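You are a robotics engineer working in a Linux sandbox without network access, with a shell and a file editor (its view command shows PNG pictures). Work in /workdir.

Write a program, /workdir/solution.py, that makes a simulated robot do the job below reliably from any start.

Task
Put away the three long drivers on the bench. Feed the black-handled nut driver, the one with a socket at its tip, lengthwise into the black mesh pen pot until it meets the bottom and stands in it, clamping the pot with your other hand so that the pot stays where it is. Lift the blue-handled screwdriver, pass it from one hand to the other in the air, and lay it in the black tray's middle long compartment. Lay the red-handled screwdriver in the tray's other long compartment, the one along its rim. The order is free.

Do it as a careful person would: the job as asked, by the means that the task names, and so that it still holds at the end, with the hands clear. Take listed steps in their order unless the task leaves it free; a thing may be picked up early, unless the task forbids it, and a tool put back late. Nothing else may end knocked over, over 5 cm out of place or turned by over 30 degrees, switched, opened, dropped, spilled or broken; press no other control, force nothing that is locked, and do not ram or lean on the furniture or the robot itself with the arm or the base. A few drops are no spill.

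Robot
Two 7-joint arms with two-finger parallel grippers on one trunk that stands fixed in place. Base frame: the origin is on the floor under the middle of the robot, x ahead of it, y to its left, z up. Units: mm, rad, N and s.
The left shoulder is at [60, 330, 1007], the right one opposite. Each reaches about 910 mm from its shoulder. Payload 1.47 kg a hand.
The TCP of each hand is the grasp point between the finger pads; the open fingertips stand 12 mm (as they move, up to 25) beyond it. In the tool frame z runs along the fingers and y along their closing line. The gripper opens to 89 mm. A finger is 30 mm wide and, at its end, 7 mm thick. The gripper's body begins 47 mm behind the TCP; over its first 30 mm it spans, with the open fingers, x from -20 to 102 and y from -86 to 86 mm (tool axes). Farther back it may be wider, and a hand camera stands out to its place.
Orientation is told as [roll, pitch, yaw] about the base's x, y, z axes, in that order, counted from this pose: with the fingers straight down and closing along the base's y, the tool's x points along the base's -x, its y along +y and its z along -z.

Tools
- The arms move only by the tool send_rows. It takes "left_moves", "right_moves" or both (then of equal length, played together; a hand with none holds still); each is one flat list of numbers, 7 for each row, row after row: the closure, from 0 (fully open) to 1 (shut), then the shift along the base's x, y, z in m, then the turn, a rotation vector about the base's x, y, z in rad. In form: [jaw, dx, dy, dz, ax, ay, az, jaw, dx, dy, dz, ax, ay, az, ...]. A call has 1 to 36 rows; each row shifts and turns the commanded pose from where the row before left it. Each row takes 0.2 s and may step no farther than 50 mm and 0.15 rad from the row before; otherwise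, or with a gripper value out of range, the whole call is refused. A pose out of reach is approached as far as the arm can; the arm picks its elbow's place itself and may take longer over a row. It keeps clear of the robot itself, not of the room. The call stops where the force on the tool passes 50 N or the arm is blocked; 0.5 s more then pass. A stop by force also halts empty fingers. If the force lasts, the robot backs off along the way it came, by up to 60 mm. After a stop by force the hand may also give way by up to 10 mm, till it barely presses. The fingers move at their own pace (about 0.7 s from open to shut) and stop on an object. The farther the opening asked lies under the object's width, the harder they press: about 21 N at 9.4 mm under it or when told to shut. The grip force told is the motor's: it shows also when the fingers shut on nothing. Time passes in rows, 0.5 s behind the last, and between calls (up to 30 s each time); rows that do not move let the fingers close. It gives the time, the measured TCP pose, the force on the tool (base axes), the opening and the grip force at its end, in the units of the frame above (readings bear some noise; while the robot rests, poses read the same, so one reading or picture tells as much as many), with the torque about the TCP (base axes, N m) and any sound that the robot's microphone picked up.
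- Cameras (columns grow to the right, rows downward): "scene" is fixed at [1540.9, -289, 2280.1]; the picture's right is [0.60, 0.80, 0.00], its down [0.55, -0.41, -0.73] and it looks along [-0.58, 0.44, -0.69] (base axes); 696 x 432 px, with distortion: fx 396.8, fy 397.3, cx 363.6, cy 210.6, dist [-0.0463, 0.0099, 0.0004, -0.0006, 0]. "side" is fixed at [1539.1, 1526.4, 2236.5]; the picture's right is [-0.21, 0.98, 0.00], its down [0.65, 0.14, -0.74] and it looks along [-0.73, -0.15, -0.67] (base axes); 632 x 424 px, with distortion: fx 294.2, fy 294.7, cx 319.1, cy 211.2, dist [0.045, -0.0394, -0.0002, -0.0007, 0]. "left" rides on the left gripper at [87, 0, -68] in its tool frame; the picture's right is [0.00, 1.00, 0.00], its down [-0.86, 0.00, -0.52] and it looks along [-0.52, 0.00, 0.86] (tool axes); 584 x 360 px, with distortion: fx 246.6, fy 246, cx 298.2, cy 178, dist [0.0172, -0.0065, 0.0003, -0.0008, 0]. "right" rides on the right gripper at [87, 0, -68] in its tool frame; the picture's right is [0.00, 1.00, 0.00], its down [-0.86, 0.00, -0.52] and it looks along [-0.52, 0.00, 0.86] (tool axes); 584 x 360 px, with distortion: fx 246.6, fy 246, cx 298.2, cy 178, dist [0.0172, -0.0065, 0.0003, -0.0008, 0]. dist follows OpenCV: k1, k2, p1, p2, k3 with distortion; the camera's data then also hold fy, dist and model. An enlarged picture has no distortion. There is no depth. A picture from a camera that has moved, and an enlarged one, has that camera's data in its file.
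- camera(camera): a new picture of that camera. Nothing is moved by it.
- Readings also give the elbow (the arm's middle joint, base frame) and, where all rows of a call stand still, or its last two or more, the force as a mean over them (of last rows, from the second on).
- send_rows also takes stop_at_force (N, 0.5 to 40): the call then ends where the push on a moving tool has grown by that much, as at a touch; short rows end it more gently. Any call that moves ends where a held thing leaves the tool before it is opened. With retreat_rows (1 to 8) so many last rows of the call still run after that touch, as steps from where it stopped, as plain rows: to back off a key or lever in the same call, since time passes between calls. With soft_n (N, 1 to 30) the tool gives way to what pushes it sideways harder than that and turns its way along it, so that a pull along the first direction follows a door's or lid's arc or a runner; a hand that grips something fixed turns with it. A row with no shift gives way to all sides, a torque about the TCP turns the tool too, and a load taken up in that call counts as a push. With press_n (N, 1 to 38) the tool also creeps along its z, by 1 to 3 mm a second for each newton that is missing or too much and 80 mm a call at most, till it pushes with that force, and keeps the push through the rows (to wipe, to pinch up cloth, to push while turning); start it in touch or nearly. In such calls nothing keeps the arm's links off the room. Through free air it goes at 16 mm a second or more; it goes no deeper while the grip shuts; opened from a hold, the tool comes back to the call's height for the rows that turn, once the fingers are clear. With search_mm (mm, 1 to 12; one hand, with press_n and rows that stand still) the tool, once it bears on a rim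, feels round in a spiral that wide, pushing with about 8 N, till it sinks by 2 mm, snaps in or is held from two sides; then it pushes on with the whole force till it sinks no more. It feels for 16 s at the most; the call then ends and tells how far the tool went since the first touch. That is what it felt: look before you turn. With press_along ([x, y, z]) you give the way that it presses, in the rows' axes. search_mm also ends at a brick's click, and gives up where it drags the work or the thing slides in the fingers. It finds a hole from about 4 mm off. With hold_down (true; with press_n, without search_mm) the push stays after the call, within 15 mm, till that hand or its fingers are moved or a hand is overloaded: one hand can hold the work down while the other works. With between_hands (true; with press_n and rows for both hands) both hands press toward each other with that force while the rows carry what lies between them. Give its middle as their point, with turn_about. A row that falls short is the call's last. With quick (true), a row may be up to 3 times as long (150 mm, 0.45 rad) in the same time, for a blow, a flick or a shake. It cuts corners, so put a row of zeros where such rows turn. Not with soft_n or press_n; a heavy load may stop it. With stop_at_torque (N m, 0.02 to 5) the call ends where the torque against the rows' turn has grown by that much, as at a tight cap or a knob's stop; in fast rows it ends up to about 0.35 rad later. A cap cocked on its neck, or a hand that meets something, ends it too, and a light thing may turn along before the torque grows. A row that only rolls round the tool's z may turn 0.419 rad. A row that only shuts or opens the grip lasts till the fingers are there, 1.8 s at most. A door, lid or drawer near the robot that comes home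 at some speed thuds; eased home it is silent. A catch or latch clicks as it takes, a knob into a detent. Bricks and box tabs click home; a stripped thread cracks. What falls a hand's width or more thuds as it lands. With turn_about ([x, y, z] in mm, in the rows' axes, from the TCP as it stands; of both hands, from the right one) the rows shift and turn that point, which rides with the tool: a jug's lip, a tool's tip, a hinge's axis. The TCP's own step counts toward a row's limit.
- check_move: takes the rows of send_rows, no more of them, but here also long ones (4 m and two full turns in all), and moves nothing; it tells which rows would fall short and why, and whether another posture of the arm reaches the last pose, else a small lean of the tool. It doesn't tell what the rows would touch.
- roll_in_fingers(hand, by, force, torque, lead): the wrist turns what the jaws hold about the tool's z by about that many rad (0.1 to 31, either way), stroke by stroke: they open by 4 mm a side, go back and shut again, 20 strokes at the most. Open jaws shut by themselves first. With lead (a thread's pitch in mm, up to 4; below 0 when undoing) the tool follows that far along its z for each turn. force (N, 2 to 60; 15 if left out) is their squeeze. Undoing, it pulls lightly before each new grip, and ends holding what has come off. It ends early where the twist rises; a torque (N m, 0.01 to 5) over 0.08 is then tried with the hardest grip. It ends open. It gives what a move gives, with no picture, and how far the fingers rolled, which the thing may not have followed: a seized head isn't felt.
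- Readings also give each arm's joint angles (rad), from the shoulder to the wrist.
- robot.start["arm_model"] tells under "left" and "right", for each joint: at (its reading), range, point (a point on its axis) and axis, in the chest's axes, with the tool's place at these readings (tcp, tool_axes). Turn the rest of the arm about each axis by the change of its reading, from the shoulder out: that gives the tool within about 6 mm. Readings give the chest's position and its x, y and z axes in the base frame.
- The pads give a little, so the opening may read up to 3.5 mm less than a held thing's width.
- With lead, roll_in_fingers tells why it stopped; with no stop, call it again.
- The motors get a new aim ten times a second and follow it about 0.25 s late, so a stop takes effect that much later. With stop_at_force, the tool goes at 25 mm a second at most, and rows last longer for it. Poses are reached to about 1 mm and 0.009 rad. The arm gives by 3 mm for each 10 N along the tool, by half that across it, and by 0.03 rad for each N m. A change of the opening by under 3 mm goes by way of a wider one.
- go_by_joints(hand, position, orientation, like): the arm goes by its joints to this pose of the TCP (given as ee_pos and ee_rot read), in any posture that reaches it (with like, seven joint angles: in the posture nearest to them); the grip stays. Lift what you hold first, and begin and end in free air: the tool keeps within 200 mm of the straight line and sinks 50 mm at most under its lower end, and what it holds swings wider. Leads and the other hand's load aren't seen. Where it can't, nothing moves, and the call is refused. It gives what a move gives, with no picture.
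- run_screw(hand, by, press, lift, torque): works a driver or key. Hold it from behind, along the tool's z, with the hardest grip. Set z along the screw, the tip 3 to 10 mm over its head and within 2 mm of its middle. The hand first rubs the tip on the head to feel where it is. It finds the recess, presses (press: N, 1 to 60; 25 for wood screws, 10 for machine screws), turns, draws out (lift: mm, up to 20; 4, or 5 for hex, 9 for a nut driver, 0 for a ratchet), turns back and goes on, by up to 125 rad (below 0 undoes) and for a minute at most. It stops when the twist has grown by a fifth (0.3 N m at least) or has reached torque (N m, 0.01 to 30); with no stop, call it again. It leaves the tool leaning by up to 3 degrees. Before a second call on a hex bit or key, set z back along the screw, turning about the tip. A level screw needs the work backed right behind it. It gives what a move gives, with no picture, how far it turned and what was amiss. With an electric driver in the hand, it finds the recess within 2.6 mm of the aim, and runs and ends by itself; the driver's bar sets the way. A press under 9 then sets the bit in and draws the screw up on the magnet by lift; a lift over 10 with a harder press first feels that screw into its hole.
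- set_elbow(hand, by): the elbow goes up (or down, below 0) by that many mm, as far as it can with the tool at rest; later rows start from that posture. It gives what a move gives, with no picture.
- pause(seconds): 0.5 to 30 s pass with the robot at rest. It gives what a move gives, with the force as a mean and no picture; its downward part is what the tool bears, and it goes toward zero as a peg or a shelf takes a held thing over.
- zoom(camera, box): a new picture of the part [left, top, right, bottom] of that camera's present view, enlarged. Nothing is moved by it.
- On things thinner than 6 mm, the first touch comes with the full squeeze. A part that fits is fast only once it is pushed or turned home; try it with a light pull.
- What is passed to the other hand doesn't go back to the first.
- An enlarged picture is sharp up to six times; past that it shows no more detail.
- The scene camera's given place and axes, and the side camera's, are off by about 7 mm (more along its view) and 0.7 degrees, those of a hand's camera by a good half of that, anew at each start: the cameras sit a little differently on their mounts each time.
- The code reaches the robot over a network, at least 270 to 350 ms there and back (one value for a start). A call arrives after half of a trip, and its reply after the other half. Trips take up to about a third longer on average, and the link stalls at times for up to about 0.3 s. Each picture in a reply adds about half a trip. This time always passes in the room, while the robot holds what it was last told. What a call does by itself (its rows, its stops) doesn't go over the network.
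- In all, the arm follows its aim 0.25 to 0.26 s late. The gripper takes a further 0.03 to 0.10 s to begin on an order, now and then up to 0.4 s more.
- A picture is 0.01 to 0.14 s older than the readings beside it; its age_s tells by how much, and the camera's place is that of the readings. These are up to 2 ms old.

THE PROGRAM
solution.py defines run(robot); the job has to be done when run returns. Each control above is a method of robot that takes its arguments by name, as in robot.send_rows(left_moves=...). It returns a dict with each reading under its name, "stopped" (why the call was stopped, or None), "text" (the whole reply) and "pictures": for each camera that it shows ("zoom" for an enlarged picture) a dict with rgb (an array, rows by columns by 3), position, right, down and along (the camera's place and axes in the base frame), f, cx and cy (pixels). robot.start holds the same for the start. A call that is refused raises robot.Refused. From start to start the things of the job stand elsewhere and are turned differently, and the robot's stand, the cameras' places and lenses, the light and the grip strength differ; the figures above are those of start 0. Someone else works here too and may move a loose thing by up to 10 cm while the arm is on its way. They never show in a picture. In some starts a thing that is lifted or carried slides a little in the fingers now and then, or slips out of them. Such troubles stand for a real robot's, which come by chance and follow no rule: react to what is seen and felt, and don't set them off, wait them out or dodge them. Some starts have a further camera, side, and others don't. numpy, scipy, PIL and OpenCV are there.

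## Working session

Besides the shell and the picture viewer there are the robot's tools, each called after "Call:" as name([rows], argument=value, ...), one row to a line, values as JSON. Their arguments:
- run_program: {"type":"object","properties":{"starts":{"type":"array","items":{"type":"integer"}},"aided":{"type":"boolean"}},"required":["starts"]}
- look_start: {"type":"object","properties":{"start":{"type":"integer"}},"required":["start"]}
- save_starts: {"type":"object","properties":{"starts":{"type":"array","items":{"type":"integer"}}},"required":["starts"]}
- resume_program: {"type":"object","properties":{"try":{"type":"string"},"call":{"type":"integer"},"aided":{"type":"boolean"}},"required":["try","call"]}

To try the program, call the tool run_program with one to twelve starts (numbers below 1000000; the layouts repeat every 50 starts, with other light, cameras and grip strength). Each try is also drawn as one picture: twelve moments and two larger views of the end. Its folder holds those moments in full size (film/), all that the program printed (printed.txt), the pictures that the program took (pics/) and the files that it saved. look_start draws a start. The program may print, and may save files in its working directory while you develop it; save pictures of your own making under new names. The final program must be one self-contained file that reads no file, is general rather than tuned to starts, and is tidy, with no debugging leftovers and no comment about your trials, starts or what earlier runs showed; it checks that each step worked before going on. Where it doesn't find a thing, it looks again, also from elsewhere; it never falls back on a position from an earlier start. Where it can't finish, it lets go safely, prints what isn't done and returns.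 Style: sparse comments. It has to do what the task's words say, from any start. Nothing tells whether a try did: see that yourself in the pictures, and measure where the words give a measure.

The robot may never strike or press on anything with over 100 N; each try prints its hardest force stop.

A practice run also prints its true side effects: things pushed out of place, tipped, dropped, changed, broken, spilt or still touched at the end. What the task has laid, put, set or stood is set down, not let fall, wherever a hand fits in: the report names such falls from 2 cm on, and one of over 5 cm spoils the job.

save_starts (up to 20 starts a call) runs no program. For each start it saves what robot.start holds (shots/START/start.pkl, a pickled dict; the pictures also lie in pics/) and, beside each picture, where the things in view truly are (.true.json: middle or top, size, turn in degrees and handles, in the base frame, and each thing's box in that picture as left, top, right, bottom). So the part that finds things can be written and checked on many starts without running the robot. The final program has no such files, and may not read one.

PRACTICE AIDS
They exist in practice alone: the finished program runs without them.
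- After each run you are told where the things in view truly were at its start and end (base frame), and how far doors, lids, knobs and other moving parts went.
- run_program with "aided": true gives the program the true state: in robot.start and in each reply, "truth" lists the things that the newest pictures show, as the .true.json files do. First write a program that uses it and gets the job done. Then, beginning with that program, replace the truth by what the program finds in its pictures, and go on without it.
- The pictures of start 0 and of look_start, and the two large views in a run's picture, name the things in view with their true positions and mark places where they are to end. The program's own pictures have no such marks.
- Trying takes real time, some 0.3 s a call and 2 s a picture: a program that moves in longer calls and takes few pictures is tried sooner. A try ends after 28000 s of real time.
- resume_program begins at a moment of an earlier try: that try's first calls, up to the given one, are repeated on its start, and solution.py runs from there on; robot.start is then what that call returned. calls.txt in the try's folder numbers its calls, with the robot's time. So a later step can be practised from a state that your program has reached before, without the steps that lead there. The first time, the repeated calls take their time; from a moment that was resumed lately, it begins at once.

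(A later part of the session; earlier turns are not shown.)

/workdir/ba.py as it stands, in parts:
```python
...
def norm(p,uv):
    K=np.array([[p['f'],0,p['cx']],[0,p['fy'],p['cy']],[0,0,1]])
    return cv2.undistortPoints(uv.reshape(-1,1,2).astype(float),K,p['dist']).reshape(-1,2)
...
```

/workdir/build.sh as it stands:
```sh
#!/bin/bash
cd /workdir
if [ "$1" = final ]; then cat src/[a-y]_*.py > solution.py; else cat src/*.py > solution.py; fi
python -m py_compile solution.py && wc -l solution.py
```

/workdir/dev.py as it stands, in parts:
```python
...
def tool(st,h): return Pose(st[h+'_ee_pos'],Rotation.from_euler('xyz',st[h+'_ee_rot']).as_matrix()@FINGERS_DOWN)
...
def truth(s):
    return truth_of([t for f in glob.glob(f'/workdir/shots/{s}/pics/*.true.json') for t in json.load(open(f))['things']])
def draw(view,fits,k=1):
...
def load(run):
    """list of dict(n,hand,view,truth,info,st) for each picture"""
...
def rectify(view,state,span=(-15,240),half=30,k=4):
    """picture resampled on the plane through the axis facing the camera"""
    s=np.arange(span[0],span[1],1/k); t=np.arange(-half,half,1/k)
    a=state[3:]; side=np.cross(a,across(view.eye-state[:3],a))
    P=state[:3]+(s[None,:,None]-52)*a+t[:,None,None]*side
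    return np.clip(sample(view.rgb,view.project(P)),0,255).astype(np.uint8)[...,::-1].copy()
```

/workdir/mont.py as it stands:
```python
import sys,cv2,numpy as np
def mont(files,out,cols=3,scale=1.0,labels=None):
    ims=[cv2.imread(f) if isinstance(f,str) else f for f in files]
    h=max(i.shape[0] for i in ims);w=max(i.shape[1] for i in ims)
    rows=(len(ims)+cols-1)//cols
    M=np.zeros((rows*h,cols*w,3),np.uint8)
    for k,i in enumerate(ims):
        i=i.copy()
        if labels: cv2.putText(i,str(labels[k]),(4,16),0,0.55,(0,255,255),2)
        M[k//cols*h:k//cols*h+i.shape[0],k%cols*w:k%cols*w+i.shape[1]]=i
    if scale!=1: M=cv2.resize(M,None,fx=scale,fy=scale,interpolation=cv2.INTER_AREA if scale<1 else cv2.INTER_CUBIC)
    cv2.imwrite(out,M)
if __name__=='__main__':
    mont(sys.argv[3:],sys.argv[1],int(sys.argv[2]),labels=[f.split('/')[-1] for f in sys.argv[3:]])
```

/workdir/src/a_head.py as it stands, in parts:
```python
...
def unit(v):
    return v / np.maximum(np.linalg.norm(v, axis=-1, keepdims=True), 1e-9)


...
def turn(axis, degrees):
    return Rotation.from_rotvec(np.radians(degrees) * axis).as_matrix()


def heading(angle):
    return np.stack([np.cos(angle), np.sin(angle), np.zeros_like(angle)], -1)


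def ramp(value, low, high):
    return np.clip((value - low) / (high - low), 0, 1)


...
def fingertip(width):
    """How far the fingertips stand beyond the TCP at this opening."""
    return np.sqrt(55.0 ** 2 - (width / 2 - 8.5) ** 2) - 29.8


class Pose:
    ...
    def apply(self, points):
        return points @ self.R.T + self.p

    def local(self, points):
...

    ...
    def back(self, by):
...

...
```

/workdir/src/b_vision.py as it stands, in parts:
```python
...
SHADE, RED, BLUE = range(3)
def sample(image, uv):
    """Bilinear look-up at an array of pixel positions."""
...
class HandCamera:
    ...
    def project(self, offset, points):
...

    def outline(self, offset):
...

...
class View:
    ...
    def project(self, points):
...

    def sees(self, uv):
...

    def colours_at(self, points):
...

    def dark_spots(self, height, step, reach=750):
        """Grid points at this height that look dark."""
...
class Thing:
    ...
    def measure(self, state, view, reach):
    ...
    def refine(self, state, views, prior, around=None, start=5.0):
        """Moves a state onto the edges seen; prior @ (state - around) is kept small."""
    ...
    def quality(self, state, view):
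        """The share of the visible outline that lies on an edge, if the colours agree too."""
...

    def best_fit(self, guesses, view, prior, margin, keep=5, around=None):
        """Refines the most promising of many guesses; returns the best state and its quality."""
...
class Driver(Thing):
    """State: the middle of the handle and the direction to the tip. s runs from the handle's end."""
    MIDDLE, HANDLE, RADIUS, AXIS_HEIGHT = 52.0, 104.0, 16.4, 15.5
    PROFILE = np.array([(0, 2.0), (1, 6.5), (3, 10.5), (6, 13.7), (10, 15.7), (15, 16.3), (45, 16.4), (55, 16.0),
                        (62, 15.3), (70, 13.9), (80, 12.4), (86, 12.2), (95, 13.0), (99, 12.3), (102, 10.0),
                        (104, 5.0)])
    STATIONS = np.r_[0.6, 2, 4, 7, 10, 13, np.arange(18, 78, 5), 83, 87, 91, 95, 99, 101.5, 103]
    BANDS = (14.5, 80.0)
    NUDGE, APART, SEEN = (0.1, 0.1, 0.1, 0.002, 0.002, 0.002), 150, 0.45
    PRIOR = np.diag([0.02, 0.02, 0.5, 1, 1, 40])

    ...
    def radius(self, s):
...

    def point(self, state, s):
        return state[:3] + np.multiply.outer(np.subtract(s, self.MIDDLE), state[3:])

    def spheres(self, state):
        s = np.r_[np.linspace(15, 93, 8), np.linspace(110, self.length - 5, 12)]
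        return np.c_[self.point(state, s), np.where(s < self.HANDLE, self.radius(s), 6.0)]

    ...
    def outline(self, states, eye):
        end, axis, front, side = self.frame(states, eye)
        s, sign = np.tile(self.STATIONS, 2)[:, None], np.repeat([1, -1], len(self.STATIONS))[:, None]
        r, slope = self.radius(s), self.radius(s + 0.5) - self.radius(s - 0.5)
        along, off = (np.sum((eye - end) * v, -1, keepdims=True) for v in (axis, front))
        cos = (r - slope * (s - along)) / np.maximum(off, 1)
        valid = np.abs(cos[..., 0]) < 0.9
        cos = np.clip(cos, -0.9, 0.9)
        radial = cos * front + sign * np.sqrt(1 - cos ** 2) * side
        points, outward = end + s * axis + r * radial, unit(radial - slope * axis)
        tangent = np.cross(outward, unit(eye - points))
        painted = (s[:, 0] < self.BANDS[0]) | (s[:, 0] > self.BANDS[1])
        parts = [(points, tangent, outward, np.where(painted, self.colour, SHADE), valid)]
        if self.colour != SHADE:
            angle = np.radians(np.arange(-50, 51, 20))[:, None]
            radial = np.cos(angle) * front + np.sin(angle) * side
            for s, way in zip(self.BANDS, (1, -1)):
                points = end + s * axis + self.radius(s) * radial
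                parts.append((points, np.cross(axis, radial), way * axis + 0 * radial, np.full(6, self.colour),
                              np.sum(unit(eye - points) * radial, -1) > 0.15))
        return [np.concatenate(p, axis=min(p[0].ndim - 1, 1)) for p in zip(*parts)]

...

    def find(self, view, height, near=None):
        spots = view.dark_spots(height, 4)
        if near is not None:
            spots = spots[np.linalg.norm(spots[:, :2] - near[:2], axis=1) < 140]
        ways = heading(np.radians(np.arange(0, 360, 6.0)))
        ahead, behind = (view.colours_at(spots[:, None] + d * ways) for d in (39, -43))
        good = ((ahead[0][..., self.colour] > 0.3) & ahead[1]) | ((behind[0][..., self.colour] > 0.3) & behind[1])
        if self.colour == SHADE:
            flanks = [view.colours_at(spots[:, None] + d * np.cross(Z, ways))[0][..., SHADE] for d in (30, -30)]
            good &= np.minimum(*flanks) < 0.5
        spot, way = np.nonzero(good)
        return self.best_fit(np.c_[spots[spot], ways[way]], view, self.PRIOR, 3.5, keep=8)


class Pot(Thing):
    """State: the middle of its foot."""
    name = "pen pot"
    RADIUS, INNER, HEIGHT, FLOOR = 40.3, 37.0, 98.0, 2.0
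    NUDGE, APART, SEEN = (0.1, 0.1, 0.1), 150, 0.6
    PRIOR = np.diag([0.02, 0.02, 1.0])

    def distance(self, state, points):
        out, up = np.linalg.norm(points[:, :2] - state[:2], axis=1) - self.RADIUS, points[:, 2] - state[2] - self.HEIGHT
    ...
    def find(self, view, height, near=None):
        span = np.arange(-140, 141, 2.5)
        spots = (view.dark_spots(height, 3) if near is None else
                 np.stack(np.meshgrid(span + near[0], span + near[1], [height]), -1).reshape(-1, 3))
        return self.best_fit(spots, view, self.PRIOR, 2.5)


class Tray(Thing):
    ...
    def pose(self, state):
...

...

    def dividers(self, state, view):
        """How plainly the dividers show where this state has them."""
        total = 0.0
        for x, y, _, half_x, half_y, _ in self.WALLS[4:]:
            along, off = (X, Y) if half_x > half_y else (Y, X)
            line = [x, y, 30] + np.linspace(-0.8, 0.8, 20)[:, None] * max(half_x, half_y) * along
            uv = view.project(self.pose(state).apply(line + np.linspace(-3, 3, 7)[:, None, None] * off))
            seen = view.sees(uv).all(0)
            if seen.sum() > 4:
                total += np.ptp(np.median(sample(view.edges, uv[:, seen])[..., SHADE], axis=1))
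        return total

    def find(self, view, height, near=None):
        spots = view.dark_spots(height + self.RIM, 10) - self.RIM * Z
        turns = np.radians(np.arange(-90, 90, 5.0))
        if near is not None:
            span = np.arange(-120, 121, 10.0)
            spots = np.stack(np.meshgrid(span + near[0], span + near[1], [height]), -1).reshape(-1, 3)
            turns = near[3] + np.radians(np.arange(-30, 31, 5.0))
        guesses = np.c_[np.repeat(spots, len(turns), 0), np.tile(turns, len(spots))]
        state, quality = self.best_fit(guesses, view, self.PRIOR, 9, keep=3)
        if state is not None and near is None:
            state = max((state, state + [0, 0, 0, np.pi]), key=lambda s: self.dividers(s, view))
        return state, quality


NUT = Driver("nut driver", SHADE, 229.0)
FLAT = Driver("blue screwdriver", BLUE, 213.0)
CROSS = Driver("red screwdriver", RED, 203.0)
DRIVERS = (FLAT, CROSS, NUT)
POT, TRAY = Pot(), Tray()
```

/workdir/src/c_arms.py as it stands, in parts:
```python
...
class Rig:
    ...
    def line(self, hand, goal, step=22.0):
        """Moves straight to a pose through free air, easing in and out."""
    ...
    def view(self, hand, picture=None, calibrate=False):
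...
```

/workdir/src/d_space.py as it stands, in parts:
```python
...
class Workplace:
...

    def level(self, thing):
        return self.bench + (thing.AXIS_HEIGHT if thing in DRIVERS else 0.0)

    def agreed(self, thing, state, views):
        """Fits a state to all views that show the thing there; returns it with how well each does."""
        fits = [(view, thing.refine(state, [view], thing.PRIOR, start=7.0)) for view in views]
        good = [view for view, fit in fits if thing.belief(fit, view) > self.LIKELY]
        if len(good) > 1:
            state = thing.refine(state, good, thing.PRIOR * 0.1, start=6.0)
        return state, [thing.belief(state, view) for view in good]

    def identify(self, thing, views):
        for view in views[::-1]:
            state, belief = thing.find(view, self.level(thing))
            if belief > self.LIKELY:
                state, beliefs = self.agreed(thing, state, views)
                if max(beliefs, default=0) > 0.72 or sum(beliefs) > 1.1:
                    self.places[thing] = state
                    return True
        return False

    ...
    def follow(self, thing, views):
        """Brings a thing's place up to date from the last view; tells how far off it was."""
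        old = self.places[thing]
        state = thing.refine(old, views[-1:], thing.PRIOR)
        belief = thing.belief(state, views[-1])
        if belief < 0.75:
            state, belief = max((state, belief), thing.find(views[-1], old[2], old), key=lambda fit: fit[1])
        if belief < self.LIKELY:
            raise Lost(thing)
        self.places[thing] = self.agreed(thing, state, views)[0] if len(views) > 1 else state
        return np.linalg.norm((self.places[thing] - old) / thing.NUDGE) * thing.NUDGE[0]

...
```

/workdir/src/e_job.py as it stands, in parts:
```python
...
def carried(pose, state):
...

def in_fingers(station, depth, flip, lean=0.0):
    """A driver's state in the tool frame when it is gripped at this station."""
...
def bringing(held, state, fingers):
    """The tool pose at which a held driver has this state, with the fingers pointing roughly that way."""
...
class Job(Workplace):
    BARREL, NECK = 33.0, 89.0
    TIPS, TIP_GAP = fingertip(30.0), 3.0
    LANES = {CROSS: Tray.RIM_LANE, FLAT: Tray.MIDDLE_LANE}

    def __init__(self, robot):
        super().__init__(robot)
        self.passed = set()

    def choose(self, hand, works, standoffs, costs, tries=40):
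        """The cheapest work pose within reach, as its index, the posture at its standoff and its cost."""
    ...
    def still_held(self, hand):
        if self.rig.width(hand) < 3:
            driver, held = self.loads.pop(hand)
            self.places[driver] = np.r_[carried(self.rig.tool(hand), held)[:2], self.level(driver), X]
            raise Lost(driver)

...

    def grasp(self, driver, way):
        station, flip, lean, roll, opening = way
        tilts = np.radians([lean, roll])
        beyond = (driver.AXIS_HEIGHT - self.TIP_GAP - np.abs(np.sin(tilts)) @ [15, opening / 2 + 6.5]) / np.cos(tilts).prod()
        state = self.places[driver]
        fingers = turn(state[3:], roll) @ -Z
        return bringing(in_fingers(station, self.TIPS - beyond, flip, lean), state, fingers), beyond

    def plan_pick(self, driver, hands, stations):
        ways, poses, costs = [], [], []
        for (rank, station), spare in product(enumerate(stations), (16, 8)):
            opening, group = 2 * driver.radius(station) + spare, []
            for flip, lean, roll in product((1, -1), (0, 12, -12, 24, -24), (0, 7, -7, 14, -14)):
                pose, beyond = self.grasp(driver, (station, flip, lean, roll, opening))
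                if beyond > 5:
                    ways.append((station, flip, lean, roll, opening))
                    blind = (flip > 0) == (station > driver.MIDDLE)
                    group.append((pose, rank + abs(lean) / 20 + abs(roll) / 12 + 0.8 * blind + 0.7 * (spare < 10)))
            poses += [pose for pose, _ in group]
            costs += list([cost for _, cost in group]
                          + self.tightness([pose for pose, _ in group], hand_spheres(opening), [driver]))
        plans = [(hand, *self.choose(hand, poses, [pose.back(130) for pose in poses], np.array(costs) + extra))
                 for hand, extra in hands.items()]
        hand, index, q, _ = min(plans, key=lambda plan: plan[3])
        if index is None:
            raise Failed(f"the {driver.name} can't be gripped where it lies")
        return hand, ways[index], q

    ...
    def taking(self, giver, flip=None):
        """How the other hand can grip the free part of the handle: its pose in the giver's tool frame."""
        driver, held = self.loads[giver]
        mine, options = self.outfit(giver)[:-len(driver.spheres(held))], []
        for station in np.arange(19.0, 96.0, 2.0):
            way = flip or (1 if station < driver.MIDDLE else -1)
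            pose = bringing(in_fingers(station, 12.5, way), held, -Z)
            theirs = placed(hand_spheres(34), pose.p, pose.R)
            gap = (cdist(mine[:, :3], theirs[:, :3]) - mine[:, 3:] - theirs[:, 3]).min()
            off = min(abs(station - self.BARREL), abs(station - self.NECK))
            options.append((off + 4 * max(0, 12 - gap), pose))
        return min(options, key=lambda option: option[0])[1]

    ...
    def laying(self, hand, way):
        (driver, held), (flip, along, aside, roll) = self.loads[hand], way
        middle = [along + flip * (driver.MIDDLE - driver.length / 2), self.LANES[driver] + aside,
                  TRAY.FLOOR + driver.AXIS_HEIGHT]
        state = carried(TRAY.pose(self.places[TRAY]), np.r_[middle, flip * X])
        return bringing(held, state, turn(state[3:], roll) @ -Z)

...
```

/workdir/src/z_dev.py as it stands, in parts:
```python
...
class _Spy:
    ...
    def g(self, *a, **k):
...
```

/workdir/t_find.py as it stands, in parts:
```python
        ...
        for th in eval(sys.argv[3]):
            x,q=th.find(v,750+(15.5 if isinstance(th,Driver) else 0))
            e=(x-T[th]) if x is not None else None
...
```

Call:
run_program(starts=[8,3], aided=true)

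```text
start 8: the program ran to its end; ended at 164 s after 77 calls; force stops 0; side effects: flat driver was dragged, not carried; picture: runs/008_start8/film.png
truly, at the start (base frame, mm): pen pot middle [562.0, 64.0, 799.0], turned 80.0 degrees; nut driver middle [580.0, 270.0, 765.0], turned 90.0 degrees; instrument stand middle [74.0, 2220.0, 1025.0], turned 0.0 degrees; flat screwdriver middle [488.0, 506.0, 765.0], turned -78.0 degrees; tool tray top [500.0, -266.0, 754.0], turned 0.0 degrees; cross screwdriver middle [436.0, 6.0, 765.0], turned 69.0 degrees; tool tray top [500.0, -193.0, 754.0], turned 0.0 degrees; tool tray middle [500.0, -270.0, 767.0], turned 0.0 degrees; block battery middle [660.0, 125.0, 774.0], turned 30.0 degrees; red test prod middle [692.0, 179.0, 756.0], turned 9.0 degrees
truly, at the end (base frame, mm): pen pot middle [562.0, 64.0, 799.0], turned 80.0 degrees; nut driver middle [580.0, 270.0, 765.0], turned 90.0 degrees; instrument stand middle [74.0, 2220.0, 1025.0], turned 0.0 degrees; flat screwdriver middle [530.0, 543.0, 765.0], turned -77.0 degrees; tool tray top [500.0, -266.0, 754.0], turned 0.0 degrees; cross screwdriver middle [436.0, 6.0, 765.0], turned 69.0 degrees; tool tray top [500.0, -193.0, 754.0], turned 0.0 degrees; block battery middle [660.0, 125.0, 774.0], turned 30.0 degrees; red test prod middle [692.0, 179.0, 756.0], turned 9.0 degrees; black test prod middle [692.0, 350.0, 756.0], turned -5.0 degrees; green multimeter dial middle [775.0, 278.0, 787.0], turned to -90.0 degrees (shut -90.0, open 90.0); aa battery middle [661.0, 434.0, 757.0], turned 40.0 degrees; green multimeter middle [791.0, 278.0, 779.0], turned -90.0 degrees; aa battery middle [721.0, 406.0, 757.0], turned -20.0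 degrees; insulating tape middle [725.0, 75.0, 759.0], turned 0.0 degrees; red test lead middle [813.0, 153.0, 760.0]
truly, parts that move: green multimeter dial turns from -90 (shut) to 90 (open) degrees: -90 at the start, -90 to -90 on the way, -90 at the end

start 3: the program ran to its end; ended at 144 s after 68 calls; force stops 0; side effects: none; picture: runs/008_start3/film.png
truly, at the start (base frame, mm): pen pot middle [528.0, -32.0, 799.0], turned 29.0 degrees; nut driver middle [580.0, 220.0, 765.0], turned 90.0 degrees; instrument stand middle [74.0, 2170.0, 1025.0], turned 0.0 degrees; flat screwdriver middle [401.0, 423.0, 765.0], turned -81.0 degrees; tool tray top [500.0, -316.0, 754.0], turned 0.0 degrees; cross screwdriver middle [400.0, -69.0, 765.0], turned -106.0 degrees; tool tray top [500.0, -243.0, 754.0], turned 0.0 degrees; tool tray middle [500.0, -320.0, 767.0], turned 0.0 degrees; bolt middle [650.0, -240.0, 759.0], turned 96.0 degrees; wide capacitor middle [680.0, -290.0, 763.0], turned -10.0 degrees; bolt middle [665.0, -165.0, 759.0], turned 25.0 degrees; tall capacitor middle [658.0, -110.0, 765.0], turned -90.0 degrees; worn eraser middle [699.0, -350.0, 755.0], turned 40.0 degrees; spare rectifier board middle [700.0, -428.0, 770.0], turned 12.0 degrees
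truly, at the end (base frame, mm): pen pot middle [528.0, -32.0, 799.0], turned 29.0 degrees; nut driver middle [580.0, 220.0, 765.0], turned 90.0 degrees; instrument stand middle [74.0, 2170.0, 1025.0], turned 0.0 degrees; flat screwdriver middle [401.0, 423.0, 765.0], turned -81.0 degrees; tool tray top [500.0, -316.0, 754.0], turned 0.0 degrees; cross screwdriver middle [400.0, -69.0, 765.0], turned -106.0 degrees; tool tray top [500.0, -243.0, 754.0], turned 0.0 degrees; block battery middle [660.0, 75.0, 774.0], turned 30.0 degrees; red test prod middle [692.0, 129.0, 756.0], turned 9.0 degrees; black test prod middle [692.0, 300.0, 756.0], turned -5.0 degrees; green multimeter dial middle [775.0, 228.0, 787.0], turned to -90.0 degrees (shut -90.0, open 90.0); aa battery middle [661.0, 384.0, 757.0], turned 40.0 degrees; green multimeter middle [791.0, 228.0, 779.0], turned -90.0 degrees; aa battery middle [721.0, 356.0, 757.0], turned -20.0 degrees; insulating tape middle [725.0, 25.0, 759.0], turned 0.0 degrees; red test lead middle [813.0, 103.0, 760.0]
truly, parts that move: green multimeter dial turns from -90 (shut) to 90 (open) degrees: -90 at the start, -90 to -90 on the way, -90 at the end
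```

```bash
cd /workdir; cat > t_mv.py <<'E'
from dev import *
for p in load(sys.argv[1]):
    print(p['n'],p['hand'],np.round(p['st'][p['hand']+'_ee_pos']),{th.name[:4]:np.round(x[:3]).tolist() for th,x in p['truth'].items() if th.name[:3] in sys.argv[2]})
E
python t_mv.py 008_start8 blue | head -24; grep -n -i "stopp\|refus" runs/008_start8/trace.txt | head; cat runs/008_start8/printed.txt | head
```

```text
0 left [ 412.  211. 1087.] {'blue': [477.0, 560.0, 765.0]}
0 right [ 367. -136. 1105.] {'blue': [477.0, 560.0, 765.0]}
2 left [ 535.  275. 1090.] {'blue': [477.0, 560.0, 765.0]}
4 right [ 535. -275. 1090.] {'blue': [477.0, 560.0, 765.0]}
7 right [ 500. -270. 1110.] {'blue': [477.0, 560.0, 765.0]}
9 right [ 500. -270. 1110.] {'blue': [477.0, 560.0, 765.0]}
11 right [ 500. -192.  950.] {'blue': [477.0, 560.0, 765.0]}
13 right [ 500. -192.  950.] {'blue': [477.0, 560.0, 765.0]}
15 right [ 500. -267.  950.] {'blue': [477.0, 560.0, 765.0]}
17 right [ 500. -192.  870.] {'blue': [477.0, 560.0, 765.0]}
19 right [ 500. -266.  870.] {'blue': [477.0, 560.0, 765.0]}
22 left [473. 579. 907.] {'blue': [477.0, 560.0, 765.0]}
24 left [412. 566. 871.] {'blue': [477.0, 560.0, 765.0]}
26 left [532. 591. 871.] {'blue': [477.0, 560.0, 765.0]}
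29 left [472. 578. 832.] {'blue': [518.0, 597.0, 765.0]}
32 left [484. 524. 907.] {'blue': [518.0, 597.0, 765.0]}
34 left [424. 511. 871.] {'blue': [518.0, 597.0, 765.0]}
36 left [544. 537. 871.] {'blue': [518.0, 597.0, 765.0]}
39 left [485. 524. 833.] {'blue': [518.0, 597.0, 765.0]}
42 left [411. -59. 907.] {'blue': [518.0, 597.0, 765.0]}
44 left [468. -81. 871.] {'blue': [518.0, 597.0, 765.0]}
46 left [354. -36. 871.] {'blue': [518.0, 597.0, 765.0]}
49 left [412. -58. 832.] {'blue': [518.0, 597.0, 765.0]}
52 left [431.  -5. 907.] {'blue': [518.0, 597.0, 765.0]}
```

```bash
cd /workdir; cat > t_shape.py <<'E'
from dev import *
from scipy.optimize import least_squares
RUNS=[load('008_start8'),load('008_start3')]
KN=np.array([0,1,3,6,10,15,22,30,40,50,58,66,74,80,86,92,96,99,101.5,104])
def groups(th):
    G=[]
    for P in RUNS:
        by={}
        for p in P:
            if p['hand']=='left' and th in p['truth'] and p['n']>20:
                x=p['truth'][th]; v=p['view']; c=v.pose.local(x[:3])
                if np.linalg.norm(c)<250 and abs(c[0])<40: by.setdefault(tuple(np.round(x[:2])),[x,[]])[1].append(v)
        G+=[g for g in by.values() if len(g[1])>2]
    return G
ims=[]
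for th in DRIVERS:
    G=groups(th)
    r=Driver.radius(th,KN); 
    def setup(z):
        th.PROFILE=np.c_[KN,z[:len(KN)]]; th.BANDS=tuple(z[len(KN):len(KN)+2]); o=len(KN)+2
        out=[]
        for i,(x,vs) in enumerate(G):
            d=z[o+5*i:o+5*i+5]; a=turn(Z,d[3])@x[3:]; a=unit(a+Z*np.radians(d[4]))
            out.append(np.r_[x[:3]+d[0]*x[3:]+d[1]*np.cross(Z,x[3:])+(d[2]+.5)*Z,a])
        return out
    z=np.r_[r,17,79,np.zeros(5*len(G))]; z0=z.copy()
    th.STATIONS=np.r_[0.6, 2, 4, 6,8, 10, 12,np.arange(21, 76, 4), 84, 87, 90,93, 95,97, 99, 101.5, 103]
    for reach in (7,5,3,3,2):
        S=setup(z); obs=[]
        for s,(x,vs) in zip(S,G):
            for v in vs:
                uv,n,f,w,seen=th.measure(s,v,reach); obs.append((uv+n*f[:,None],n,w))
        def res(z):
            S=setup(z); k=0; R=[]
            for s,(x,vs) in zip(S,G):
                for v in vs:
                    t,n,w=obs[k]; k+=1
                    R.append(np.nan_to_num(np.sum((v.project(th.outline(s[None],v.eye)[0][0])-t)*n,1)*w))
            o=len(KN)+2; d=z[o:].reshape(-1,5)
            return np.r_[np.concatenate(R),(z-z0)[:len(KN)]*.3,(d*[2,.3,1,.3,.5]).ravel()]
        z=least_squares(res,z,loss='cauchy',f_scale=.3*reach,max_nfev=12).x
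    S=setup(z)
    print(th.name,[len(g[1]) for g in G],'\n r',np.round(z[:len(KN)],1).tolist(),'bands',z[len(KN):len(KN)+2],'\n',z[len(KN)+2:].reshape(-1,5))
    s,(x,vs)=S[-1],G[-1]
    for v in (vs[0],vs[-1]):
        im=rectify(v,s,k=3.5,half=24)
        for t in range(0,231,10): cv2.line(im,(int((t+15)*3.5),0),(int((t+15)*3.5),14 if t%50==0 else 6),(0,0,255),1)
        ims.append(im)
mont(ims,'v/a.png',2)
E
python t_shape.py
```

```text
blue screwdriver [3, 6] 
 r [1.5, 6.0, 12.5, 15.2, 16.1, 16.2, 16.2, 16.3, 16.1, 16.1, 15.7, 14.8, 13.2, 11.4, 11.7, 12.1, 12.7, 12.1, 10.5, 1.9] bands [15.64 80.18] 
 [[-0.6   0.78 -0.51 -0.2  -2.84]
 [ 0.35 -0.26 -0.44 -0.6  -2.6 ]]
red screwdriver [8, 6] 
 r [-41.3, 5.8, 11.6, 15.0, 16.0, 16.7, 16.2, 16.4, 16.2, 16.2, 15.9, 14.8, 13.2, 12.2, 11.9, 12.8, 13.0, 11.5, -8.4, -39.1] bands [16.48 77.58] 
 [[ 0.17 -0.06 -1.23 -0.79 -3.38]
 [-0.02 -0.68 -1.74 -0.17 -3.54]]
nut driver [6, 6] 
 r [2.1, 7.3, 12.5, 15.1, 15.9, 15.9, 16.1, 16.2, 16.0, 16.0, 15.7, 14.8, 13.2, 11.6, 11.6, 12.5, 13.0, 12.4, 11.2, 5.0] bands [103289.79 131358.6 ] 
 [[ 0.16 -0.67 -0.41 -0.19 -2.18]
 [-0.9   0.91 -0.27 -0.21 -2.39]]
```

View /workdir/v/a.png

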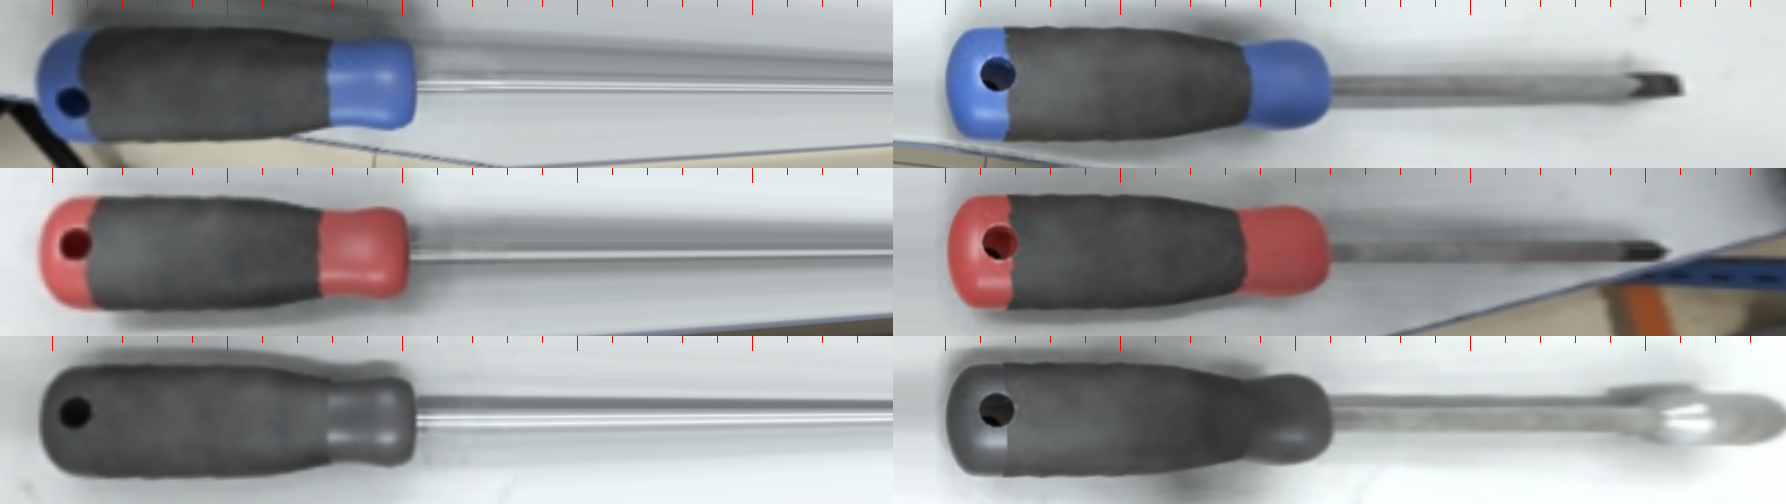

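```bash
cd /workdir; cat > t_tray.py <<'E'
from dev import *
P=[p for p in load('008_start3') if p['hand']=='right' and p['n']<20]
x=truth(3)[TRAY]; ims=[]
for p in P[:9]:
    v=p['view']; y=TRAY.refine(x,[v],TRAY.PRIOR); print(p['n'],y-x,round(TRAY.quality(y,v),2),round(TRAY.dividers(y,v),2),round(TRAY.dividers(y+[0,0,0,np.pi],v),2))
    ims.append(draw(v,[(TRAY,x)]))
mont(ims,'v/a.png',3)
v=P[2]['view']; k=3
ims=[]
for z in (30,):
  for v in (P[2]['view'],P[3]['view']):
    gx,gy=np.meshgrid(np.arange(-160,160,1/k),np.arange(-130,130,1/k))
    im=sample(v.rgb,v.project(x[:3]+np.dstack([gx,gy,0*gx+z])))
    im=np.clip(im*1.8,0,255).astype(np.uint8)[...,::-1].copy()
    for yy in (-120,-34,43,120): cv2.line(im,(0,(yy+130)*k),(40,(yy+130)*k),(0,0,255),1)
    for xx in (-150,-47,47,150): cv2.line(im,((xx+160)*k,0),((xx+160)*k,40),(0,0,255),1)
    ims.append(im)
mont(ims,'v/b.png',2,scale=.9)
E
python t_tray.py
```

```text
0 [-1.12 -0.25  0.38  0.  ] 0.68 0.68 0.17
4 [-0.69 -0.18  0.2   0.  ] 0.92 0.53 0.12
7 [-0.47  0.78  0.42  0.  ] 0.87 0.61 0.2
9 [-0.45  0.54  0.42  0.  ] 0.95 0.86 0.12
11 [-1.11 -0.12  0.49  0.  ] 0.95 0.92 0.11
13 [-0.89  0.27  0.19  0.  ] 0.89 1.04 0.27
15 [-0.61  0.07  0.94 -0.  ] 0.92 0.93 0.13
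17 [-1.18  0.53  0.76  0.  ] 0.96 1.09 0.18
```

View /workdir/v/a.png

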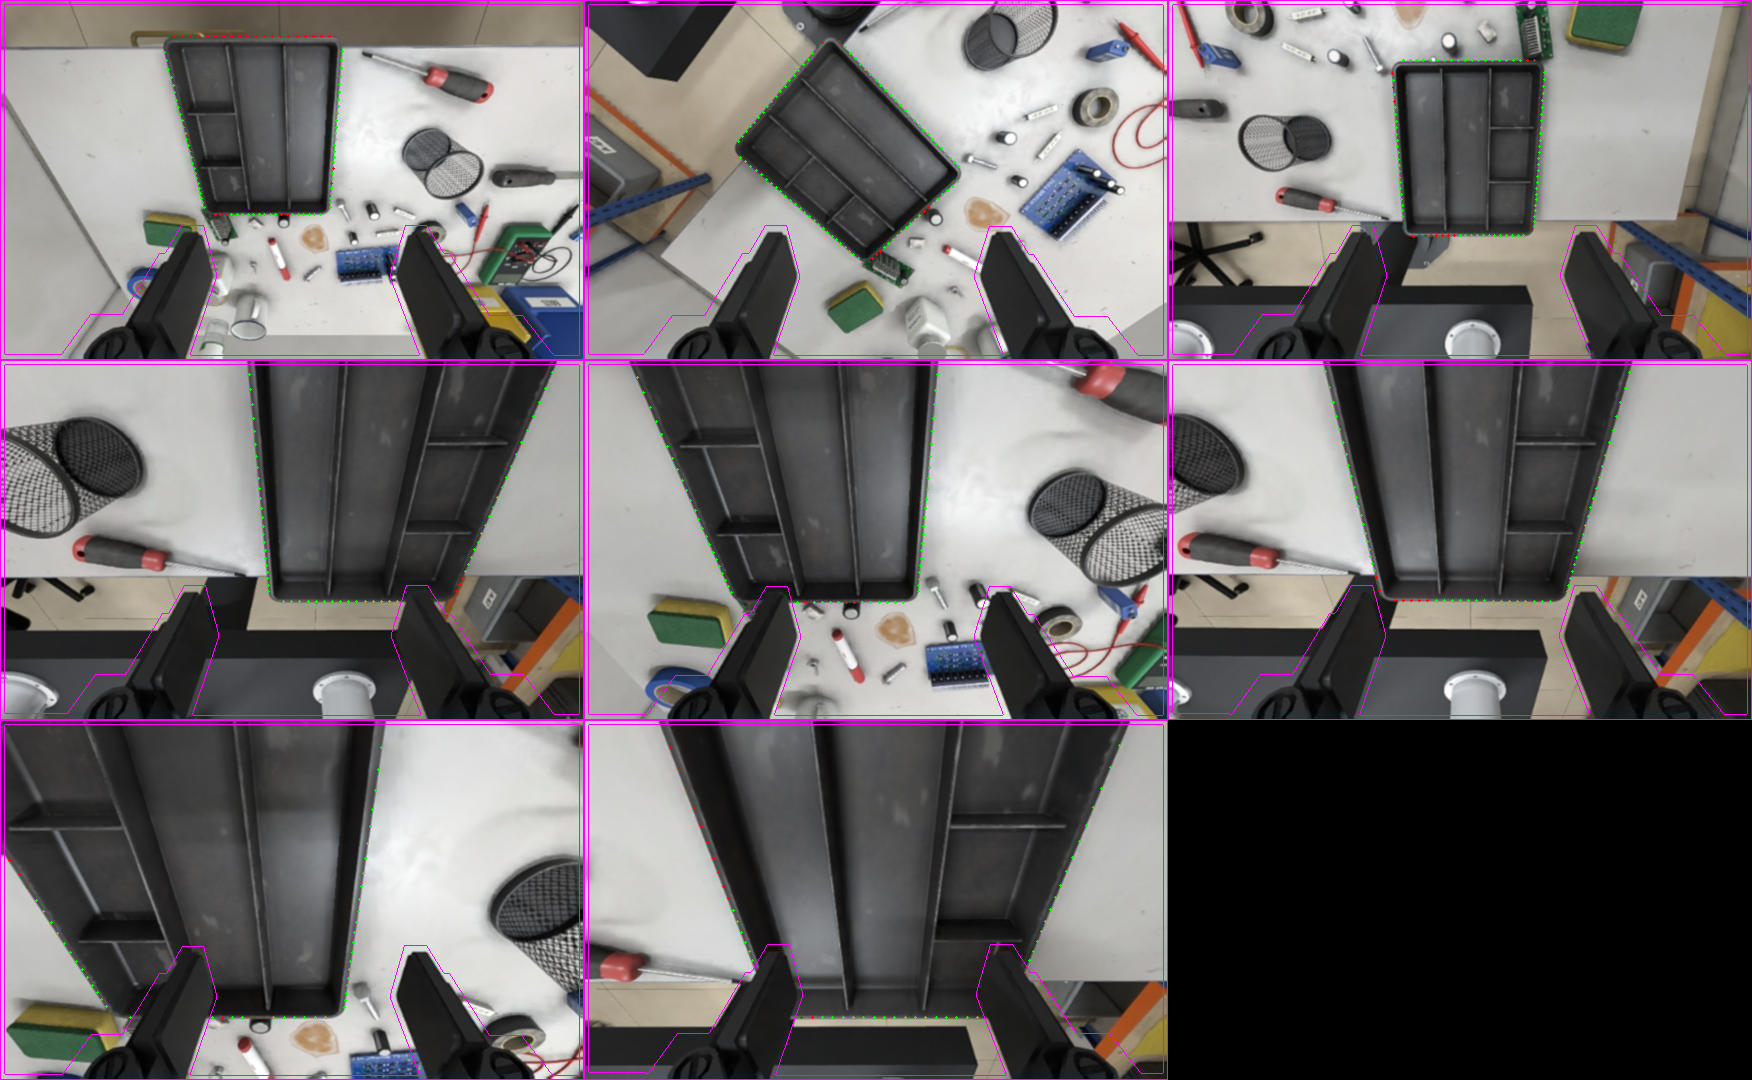

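View /workdir/v/b.png

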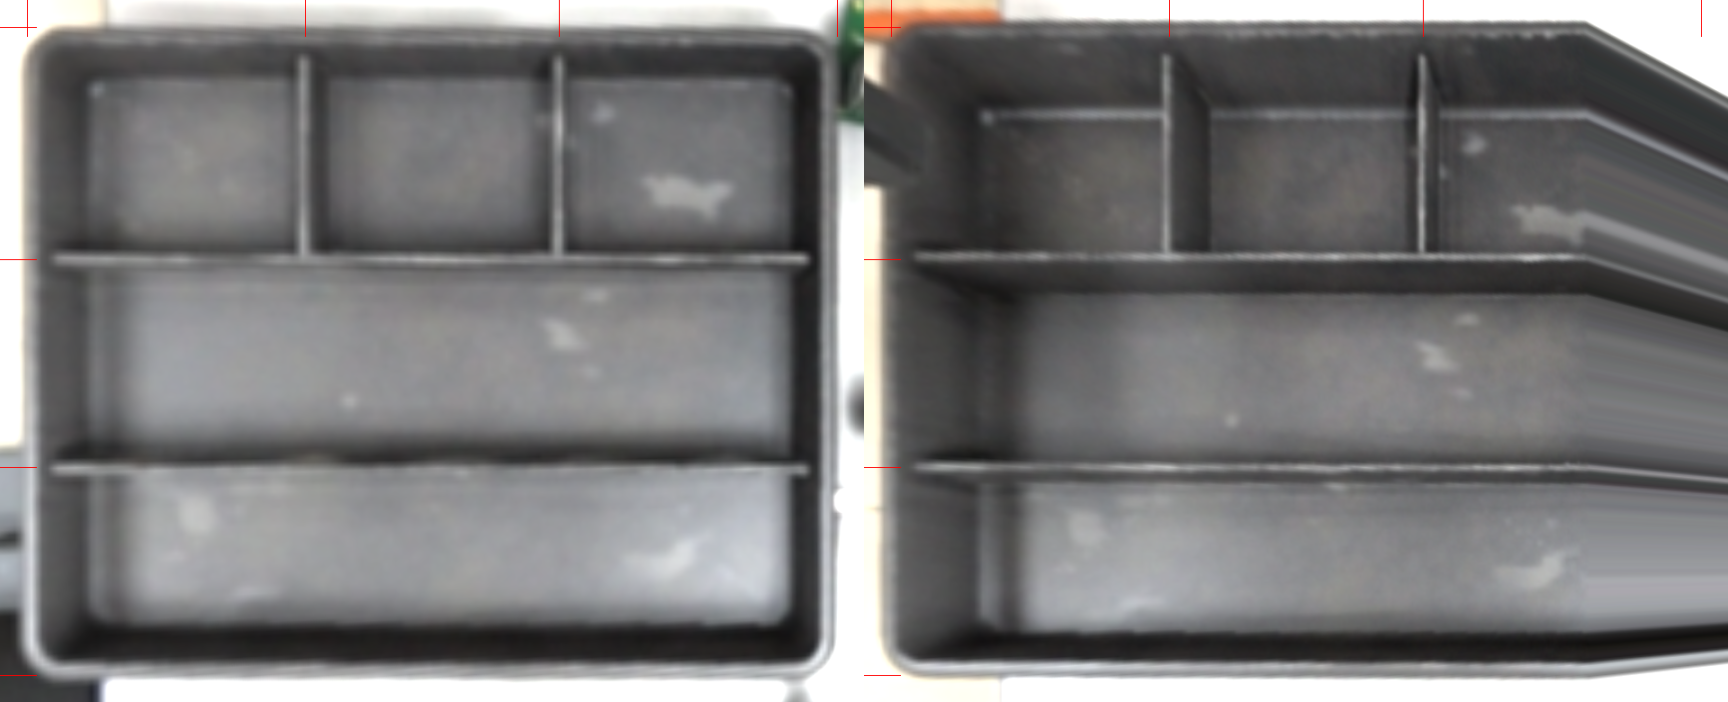

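```bash
cd /workdir; python - <<'E'
s=open('src/b_vision.py').read()
a=s.index('    MIDDLE, HANDLE, RADIUS, AXIS_HEIGHT'); b=s.index('    def point(self, state, s):')
s=s[:a]+'''    MIDDLE = 52.0
    PROFILE = np.array([(0, 2.0), (1, 6.5), (3, 12.2), (6, 15.1), (10, 16.0), (15, 16.2), (30, 16.3), (50, 16.1),
                        (58, 15.7), (66, 14.8), (74, 13.2), (80, 11.7), (86, 11.7), (92, 12.3), (96, 12.8),
                        (99, 12.2), (101.5, 10.7), (104, 4.0)])
    STATIONS = np.r_[1.5, 3, 5, 7, 10, 13, np.arange(20, 76, 5), 84, 88, 92, 95, 98, 100]
    NUDGE, APART, SEEN = (0.1, 0.1, 0.1, 0.002, 0.002, 0.002), 150, 0.45
    PRIOR = np.diag([0.02, 0.02, 2.0, 1, 1, 150])

    def __init__(self, name, colour, length, handle, bands, rest):
        """bands: where the black grip begins and ends; rest: the height of the middle and the sag when it lies."""
        self.name, self.colour, self.length, self.handle, self.bands = name, colour, length, handle, bands
        self.height, self.sag = rest[0], np.radians(rest[1])

    def radius(self, s):
        return np.interp(s * (self.PROFILE[-1, 0] / self.handle), *self.PROFILE.T)

    def lying(self, foot, way):
        """The state when it rests on a level surface."""
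        return np.concatenate([foot + self.height * Z, way * np.cos(self.sag) - Z * np.sin(self.sag)], -1)

'''+s[b:]
s=s.replace('self.HANDLE','self.handle').replace('self.BANDS','self.bands')
a=s.index('    def find(self, view, height, near=None):\n        spots = view.dark_spots(height, 4)'); b=s.index('class Pot(Thing)')
s=s[:a]+'''    def find(self, view, floor, near=None):
        spots = view.dark_spots(floor + self.height, 4)
        if near is not None:
            spots = spots[np.linalg.norm(spots[:, :2] - near[:2], axis=1) < 140]
        ways = heading(np.radians(np.arange(0, 360, 6.0)))
        ahead, behind = (view.colours_at(spots[:, None] + d * ways) for d in (39, -43))
        good = ((ahead[0][..., self.colour] > 0.3) & ahead[1]) | ((behind[0][..., self.colour] > 0.3) & behind[1])
        if self.colour == SHADE:
            flanks = [view.colours_at(spots[:, None] + d * np.cross(Z, ways))[0][..., SHADE] for d in (30, -30)]
            good &= np.minimum(*flanks) < 0.5
        spot, way = np.nonzero(good)
        return self.best_fit(self.lying(spots[spot] - self.height * Z, ways[way]), view, self.PRIOR, 3.5, keep=8)


'''+s[b:]
a=s.index('    def dividers(self, state, view):'); b=s.index('    def find(self, view, height, near=None):\n        spots = view.dark_spots(height + self.RIM')
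s=s[:a]+'''    def dividers(self, state, view):
        """How plainly the dividers show where this state has them."""
        contrasts = []
        for x, y, _, half_x, half_y, _ in self.WALLS[4:]:
            along, off = (X, Y) if half_x > half_y else (Y, X)
            line = [x, y, 30] + np.linspace(-0.8, 0.8, 20)[:, None] * max(half_x, half_y) * along
            uv = view.project(self.pose(state).apply(line + np.linspace(-4, 4, 9)[:, None, None] * off))
            seen = view.sees(uv).all(0)
            if seen.sum() > 4:
                contrasts.append(np.ptp(np.median(np.log(sample(view.light, uv[:, seen]) + 0.05), axis=1)))
        return sum(ramp(np.array(contrasts), 0.08, 0.3)) / max(len(contrasts), 3)

    def turns(self, state):
        return state, state + [0, 0, 0, np.pi]

    def belief(self, state, view):
        return self.quality(state, view) * ramp(max(self.dividers(s, view) for s in self.turns(state)), 0.1, 0.6)

'''+s[b:]
s=s.replace("max((state, state + [0, 0, 0, np.pi]), key=","max(self.turns(state), key=")
s=s.replace('''NUT = Driver("nut driver", SHADE, 229.0)
FLAT = Driver("blue screwdriver", BLUE, 213.0)
CROSS = Driver("red screwdriver", RED, 203.0)
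''','''NUT = Driver("nut driver", SHADE, 229.0, 104.0, (15.6, 80.0), (15.2, 2.3))
FLAT = Driver("blue screwdriver", BLUE, 213.0, 104.0, (15.6, 80.2), (15.1, 2.7))
CROSS = Driver("red screwdriver", RED, 203.0, 102.0, (16.5, 77.6), (14.2, 3.3))
''')
s=s.replace("def find(self, view, height, near=None):\n        span = np.arange(-140, 141, 2.5)\n        spots = (view.dark_spots(height, 3)","def find(self, view, floor, near=None):\n        span = np.arange(-140, 141, 2.5)\n        spots = (view.dark_spots(floor, 3)")
s=s.replace("span + near[1], [height]), -1).reshape(-1, 3))\n        return self.best_fit(spots","span + near[1], [floor]), -1).reshape(-1, 3))\n        return self.best_fit(spots")
s=s.replace("def find(self, view, height, near=None):\n        spots = view.dark_spots(height + self.RIM","def find(self, view, floor, near=None):\n        spots = view.dark_spots(floor + self.RIM")
s=s.replace("span + near[1], [height]), -1).reshape(-1, 3)\n            turns","span + near[1], [floor]), -1).reshape(-1, 3)\n            turns")
s=s.replace("self.PRIOR, 9, keep=3)","self.PRIOR, 9, keep=6)")
open('src/b_vision.py','w').write(s)

s=open('src/d_space.py').read()
s=s.replace('''    def level(self, thing):
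        return self.bench + (thing.AXIS_HEIGHT if thing in DRIVERS else 0.0)
''','''    def floor_at(self, point):
        in_tray = TRAY in self.places and (np.abs(TRAY.pose(self.places[TRAY]).local(point)[:2]) < TRAY.HALF).all()
        return self.bench + TRAY.FLOOR * in_tray
''')
s=s.replace("thing.find(view, self.level(thing))","thing.find(view, self.bench)")
s=s.replace("thing.find(views[-1], old[2], old), key","thing.find(views[-1], floor, old), key")
s=s.replace("        if belief < 0.75:\n","        if belief < 0.75:\n            floor = self.floor_at(old[:3]) if thing in DRIVERS else self.bench\n")
s=s.replace("thing.PRIOR * 0.1, start=6.0","thing.PRIOR * 0.5, start=6.0")
open('src/d_space.py','w').write(s)

s=open('src/e_job.py').read()
a=s.index('    def grasp(self, driver, way):'); b=s.index('    def plan_pick(')
s=s[:a]+'''    def grasp(self, driver, way):
        """The tool pose for a way of gripping, and by how much the surface below keeps it from the full depth."""
        (station, flip, lean, roll, opening), state = way, self.places[driver]
        pose = bringing(in_fingers(station, self.DEPTH, flip, lean), state, turn(state[3:], roll) @ -Z)
        lowest = pose.p[2] + self.TIPS * pose.R[2, 2] - np.abs(pose.R[2, :2]) @ [15, opening / 2 + 6.5]
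        short = max(0.0, self.floor_at(pose.p) + self.TIP_GAP - lowest) / -pose.R[2, 2]
        return pose.back(short), short

'''+s[b:]
s=s.replace("pose, beyond = self.grasp","pose, short = self.grasp").replace("if beyond > 5:","if short < 6.5:")
s=s.replace("TIPS, TIP_GAP = fingertip(30.0), 3.0","TIPS, TIP_GAP, DEPTH = fingertip(30.0), 2.5, 13.5")
s=s.replace("in_fingers(station, 12.5, way)","in_fingers(station, self.DEPTH + 1, way)")
s=s.replace("np.r_[carried(self.rig.tool(hand), held)[:2], self.level(driver), X]","driver.lying(np.r_[self.rig.tool(hand).p[:2], self.bench], X)")
s=s.replace('''        middle = [along + flip * (driver.MIDDLE - driver.length / 2), self.LANES[driver] + aside,
                  TRAY.FLOOR + driver.AXIS_HEIGHT]
        state = carried(TRAY.pose(self.places[TRAY]), np.r_[middle, flip * X])
''','''        foot = np.array([along + flip * (driver.MIDDLE - driver.length / 2), self.LANES[driver] + aside, TRAY.FLOOR])
        state = carried(TRAY.pose(self.places[TRAY]), driver.lying(foot, flip * X))
''')
open('src/e_job.py','w').write(s)
t=open('t_find.py').read()
t=t.replace("750+(15.5 if isinstance(th,Driver) else 0)","750")
open('t_find.py','w').write(t)
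E
python t_find.py 0 16 "(TRAY,)"; ./build.sh
```

```text
4 right tray WRONG 0.55 [ 393.31 -319.97  750.04    0.  ] [ 500. -320.]
7 right tray WRONG 0.48 [ 576.16 -321.43  749.88   -0.01] [ 500. -320.]
11 right tray WRONG 0.68 [ 344.2  -320.82  750.15    0.  ] [ 450. -320.]
12 left tray WRONG 0.53 [ 496.67 -348.83  749.77   -0.03] [ 500. -370.]
13 right tray WRONG 0.63 [ 392.99 -370.02  749.98    0.  ] [ 500. -370.]
('tray', 'left') 12 / 16 mean [-1.74  2.7  -0.35 -0.  ] sd [2.73 2.19 0.24 0.01] q [0.61 0.74 0.8 ] wrongq 0.53
('tray', 'right') 12 / 16 mean [ 1.35 -1.12 -0.06 -0.  ] sd [3.65 2.16 0.35 0.  ] q [0.61 0.67 0.77] wrongq 0.68
24.45453977584839
1302 solution.py
```

Call:
run_program(starts=[0], aided=true)

```text
start 0: the program ran to its end; ended at 34 s after 16 calls; force stops 0; side effects: none; picture: runs/009_start0/film.png
truly, at the start (base frame, mm): pen pot middle [610.0, -15.0, 799.0], turned 78.0 degrees; nut driver middle [633.0, 333.0, 765.0], turned -93.0 degrees; instrument stand middle [124.0, 2170.0, 1025.0], turned 0.0 degrees; flat screwdriver middle [550.0, 220.0, 765.0], turned 90.0 degrees; tool tray top [550.0, -316.0, 754.0], turned 0.0 degrees; cross screwdriver middle [470.0, 179.0, 765.0], turned -87.0 degrees; tool tray top [550.0, -243.0, 754.0], turned 0.0 degrees; tool tray middle [550.0, -320.0, 767.0], turned 0.0 degrees
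truly, at the end (base frame, mm): pen pot middle [610.0, -15.0, 799.0], turned 78.0 degrees; nut driver middle [633.0, 333.0, 765.0], turned -93.0 degrees; instrument stand middle [124.0, 2170.0, 1025.0], turned 0.0 degrees; flat screwdriver middle [549.0, 220.0, 765.0], turned 90.0 degrees; tool tray top [550.0, -316.0, 754.0], turned 0.0 degrees; cross screwdriver middle [465.0, 89.0, 763.0], turned -78.0 degrees; tool tray top [550.0, -243.0, 754.0], turned 0.0 degrees; tool tray middle [550.0, -320.0, 767.0], turned 0.0 degrees; bolt middle [700.0, -240.0, 759.0], turned 96.0 degrees; bolt middle [715.0, -165.0, 759.0], turned 25.0 degrees; wide capacitor middle [730.0, -290.0, 763.0], turned -10.0 degrees; tall capacitor middle [708.0, -110.0, 765.0], turned -90.0 degrees; worn eraser middle [749.0, -350.0, 755.0], turned 40.0 degrees; slim capacitor middle [785.0, -140.0, 762.0], turned -50.0 degrees; spare rectifier board middle [750.0, -428.0, 770.0], turned 12.0 degrees; 10 ohm cement resistor middle [720.0, -40.0, 755.0], turned 65.0 degrees
truly, parts that move: green multimeter dial turns from -90 (shut) to 90 (open) degrees: -90 at the start, -90 to -90 on the way, -90 at the end
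EXC Failed('the right arm was stopped (stopped (right hand): the held thing left the tool; the commanded pose is now the measured one)')
```

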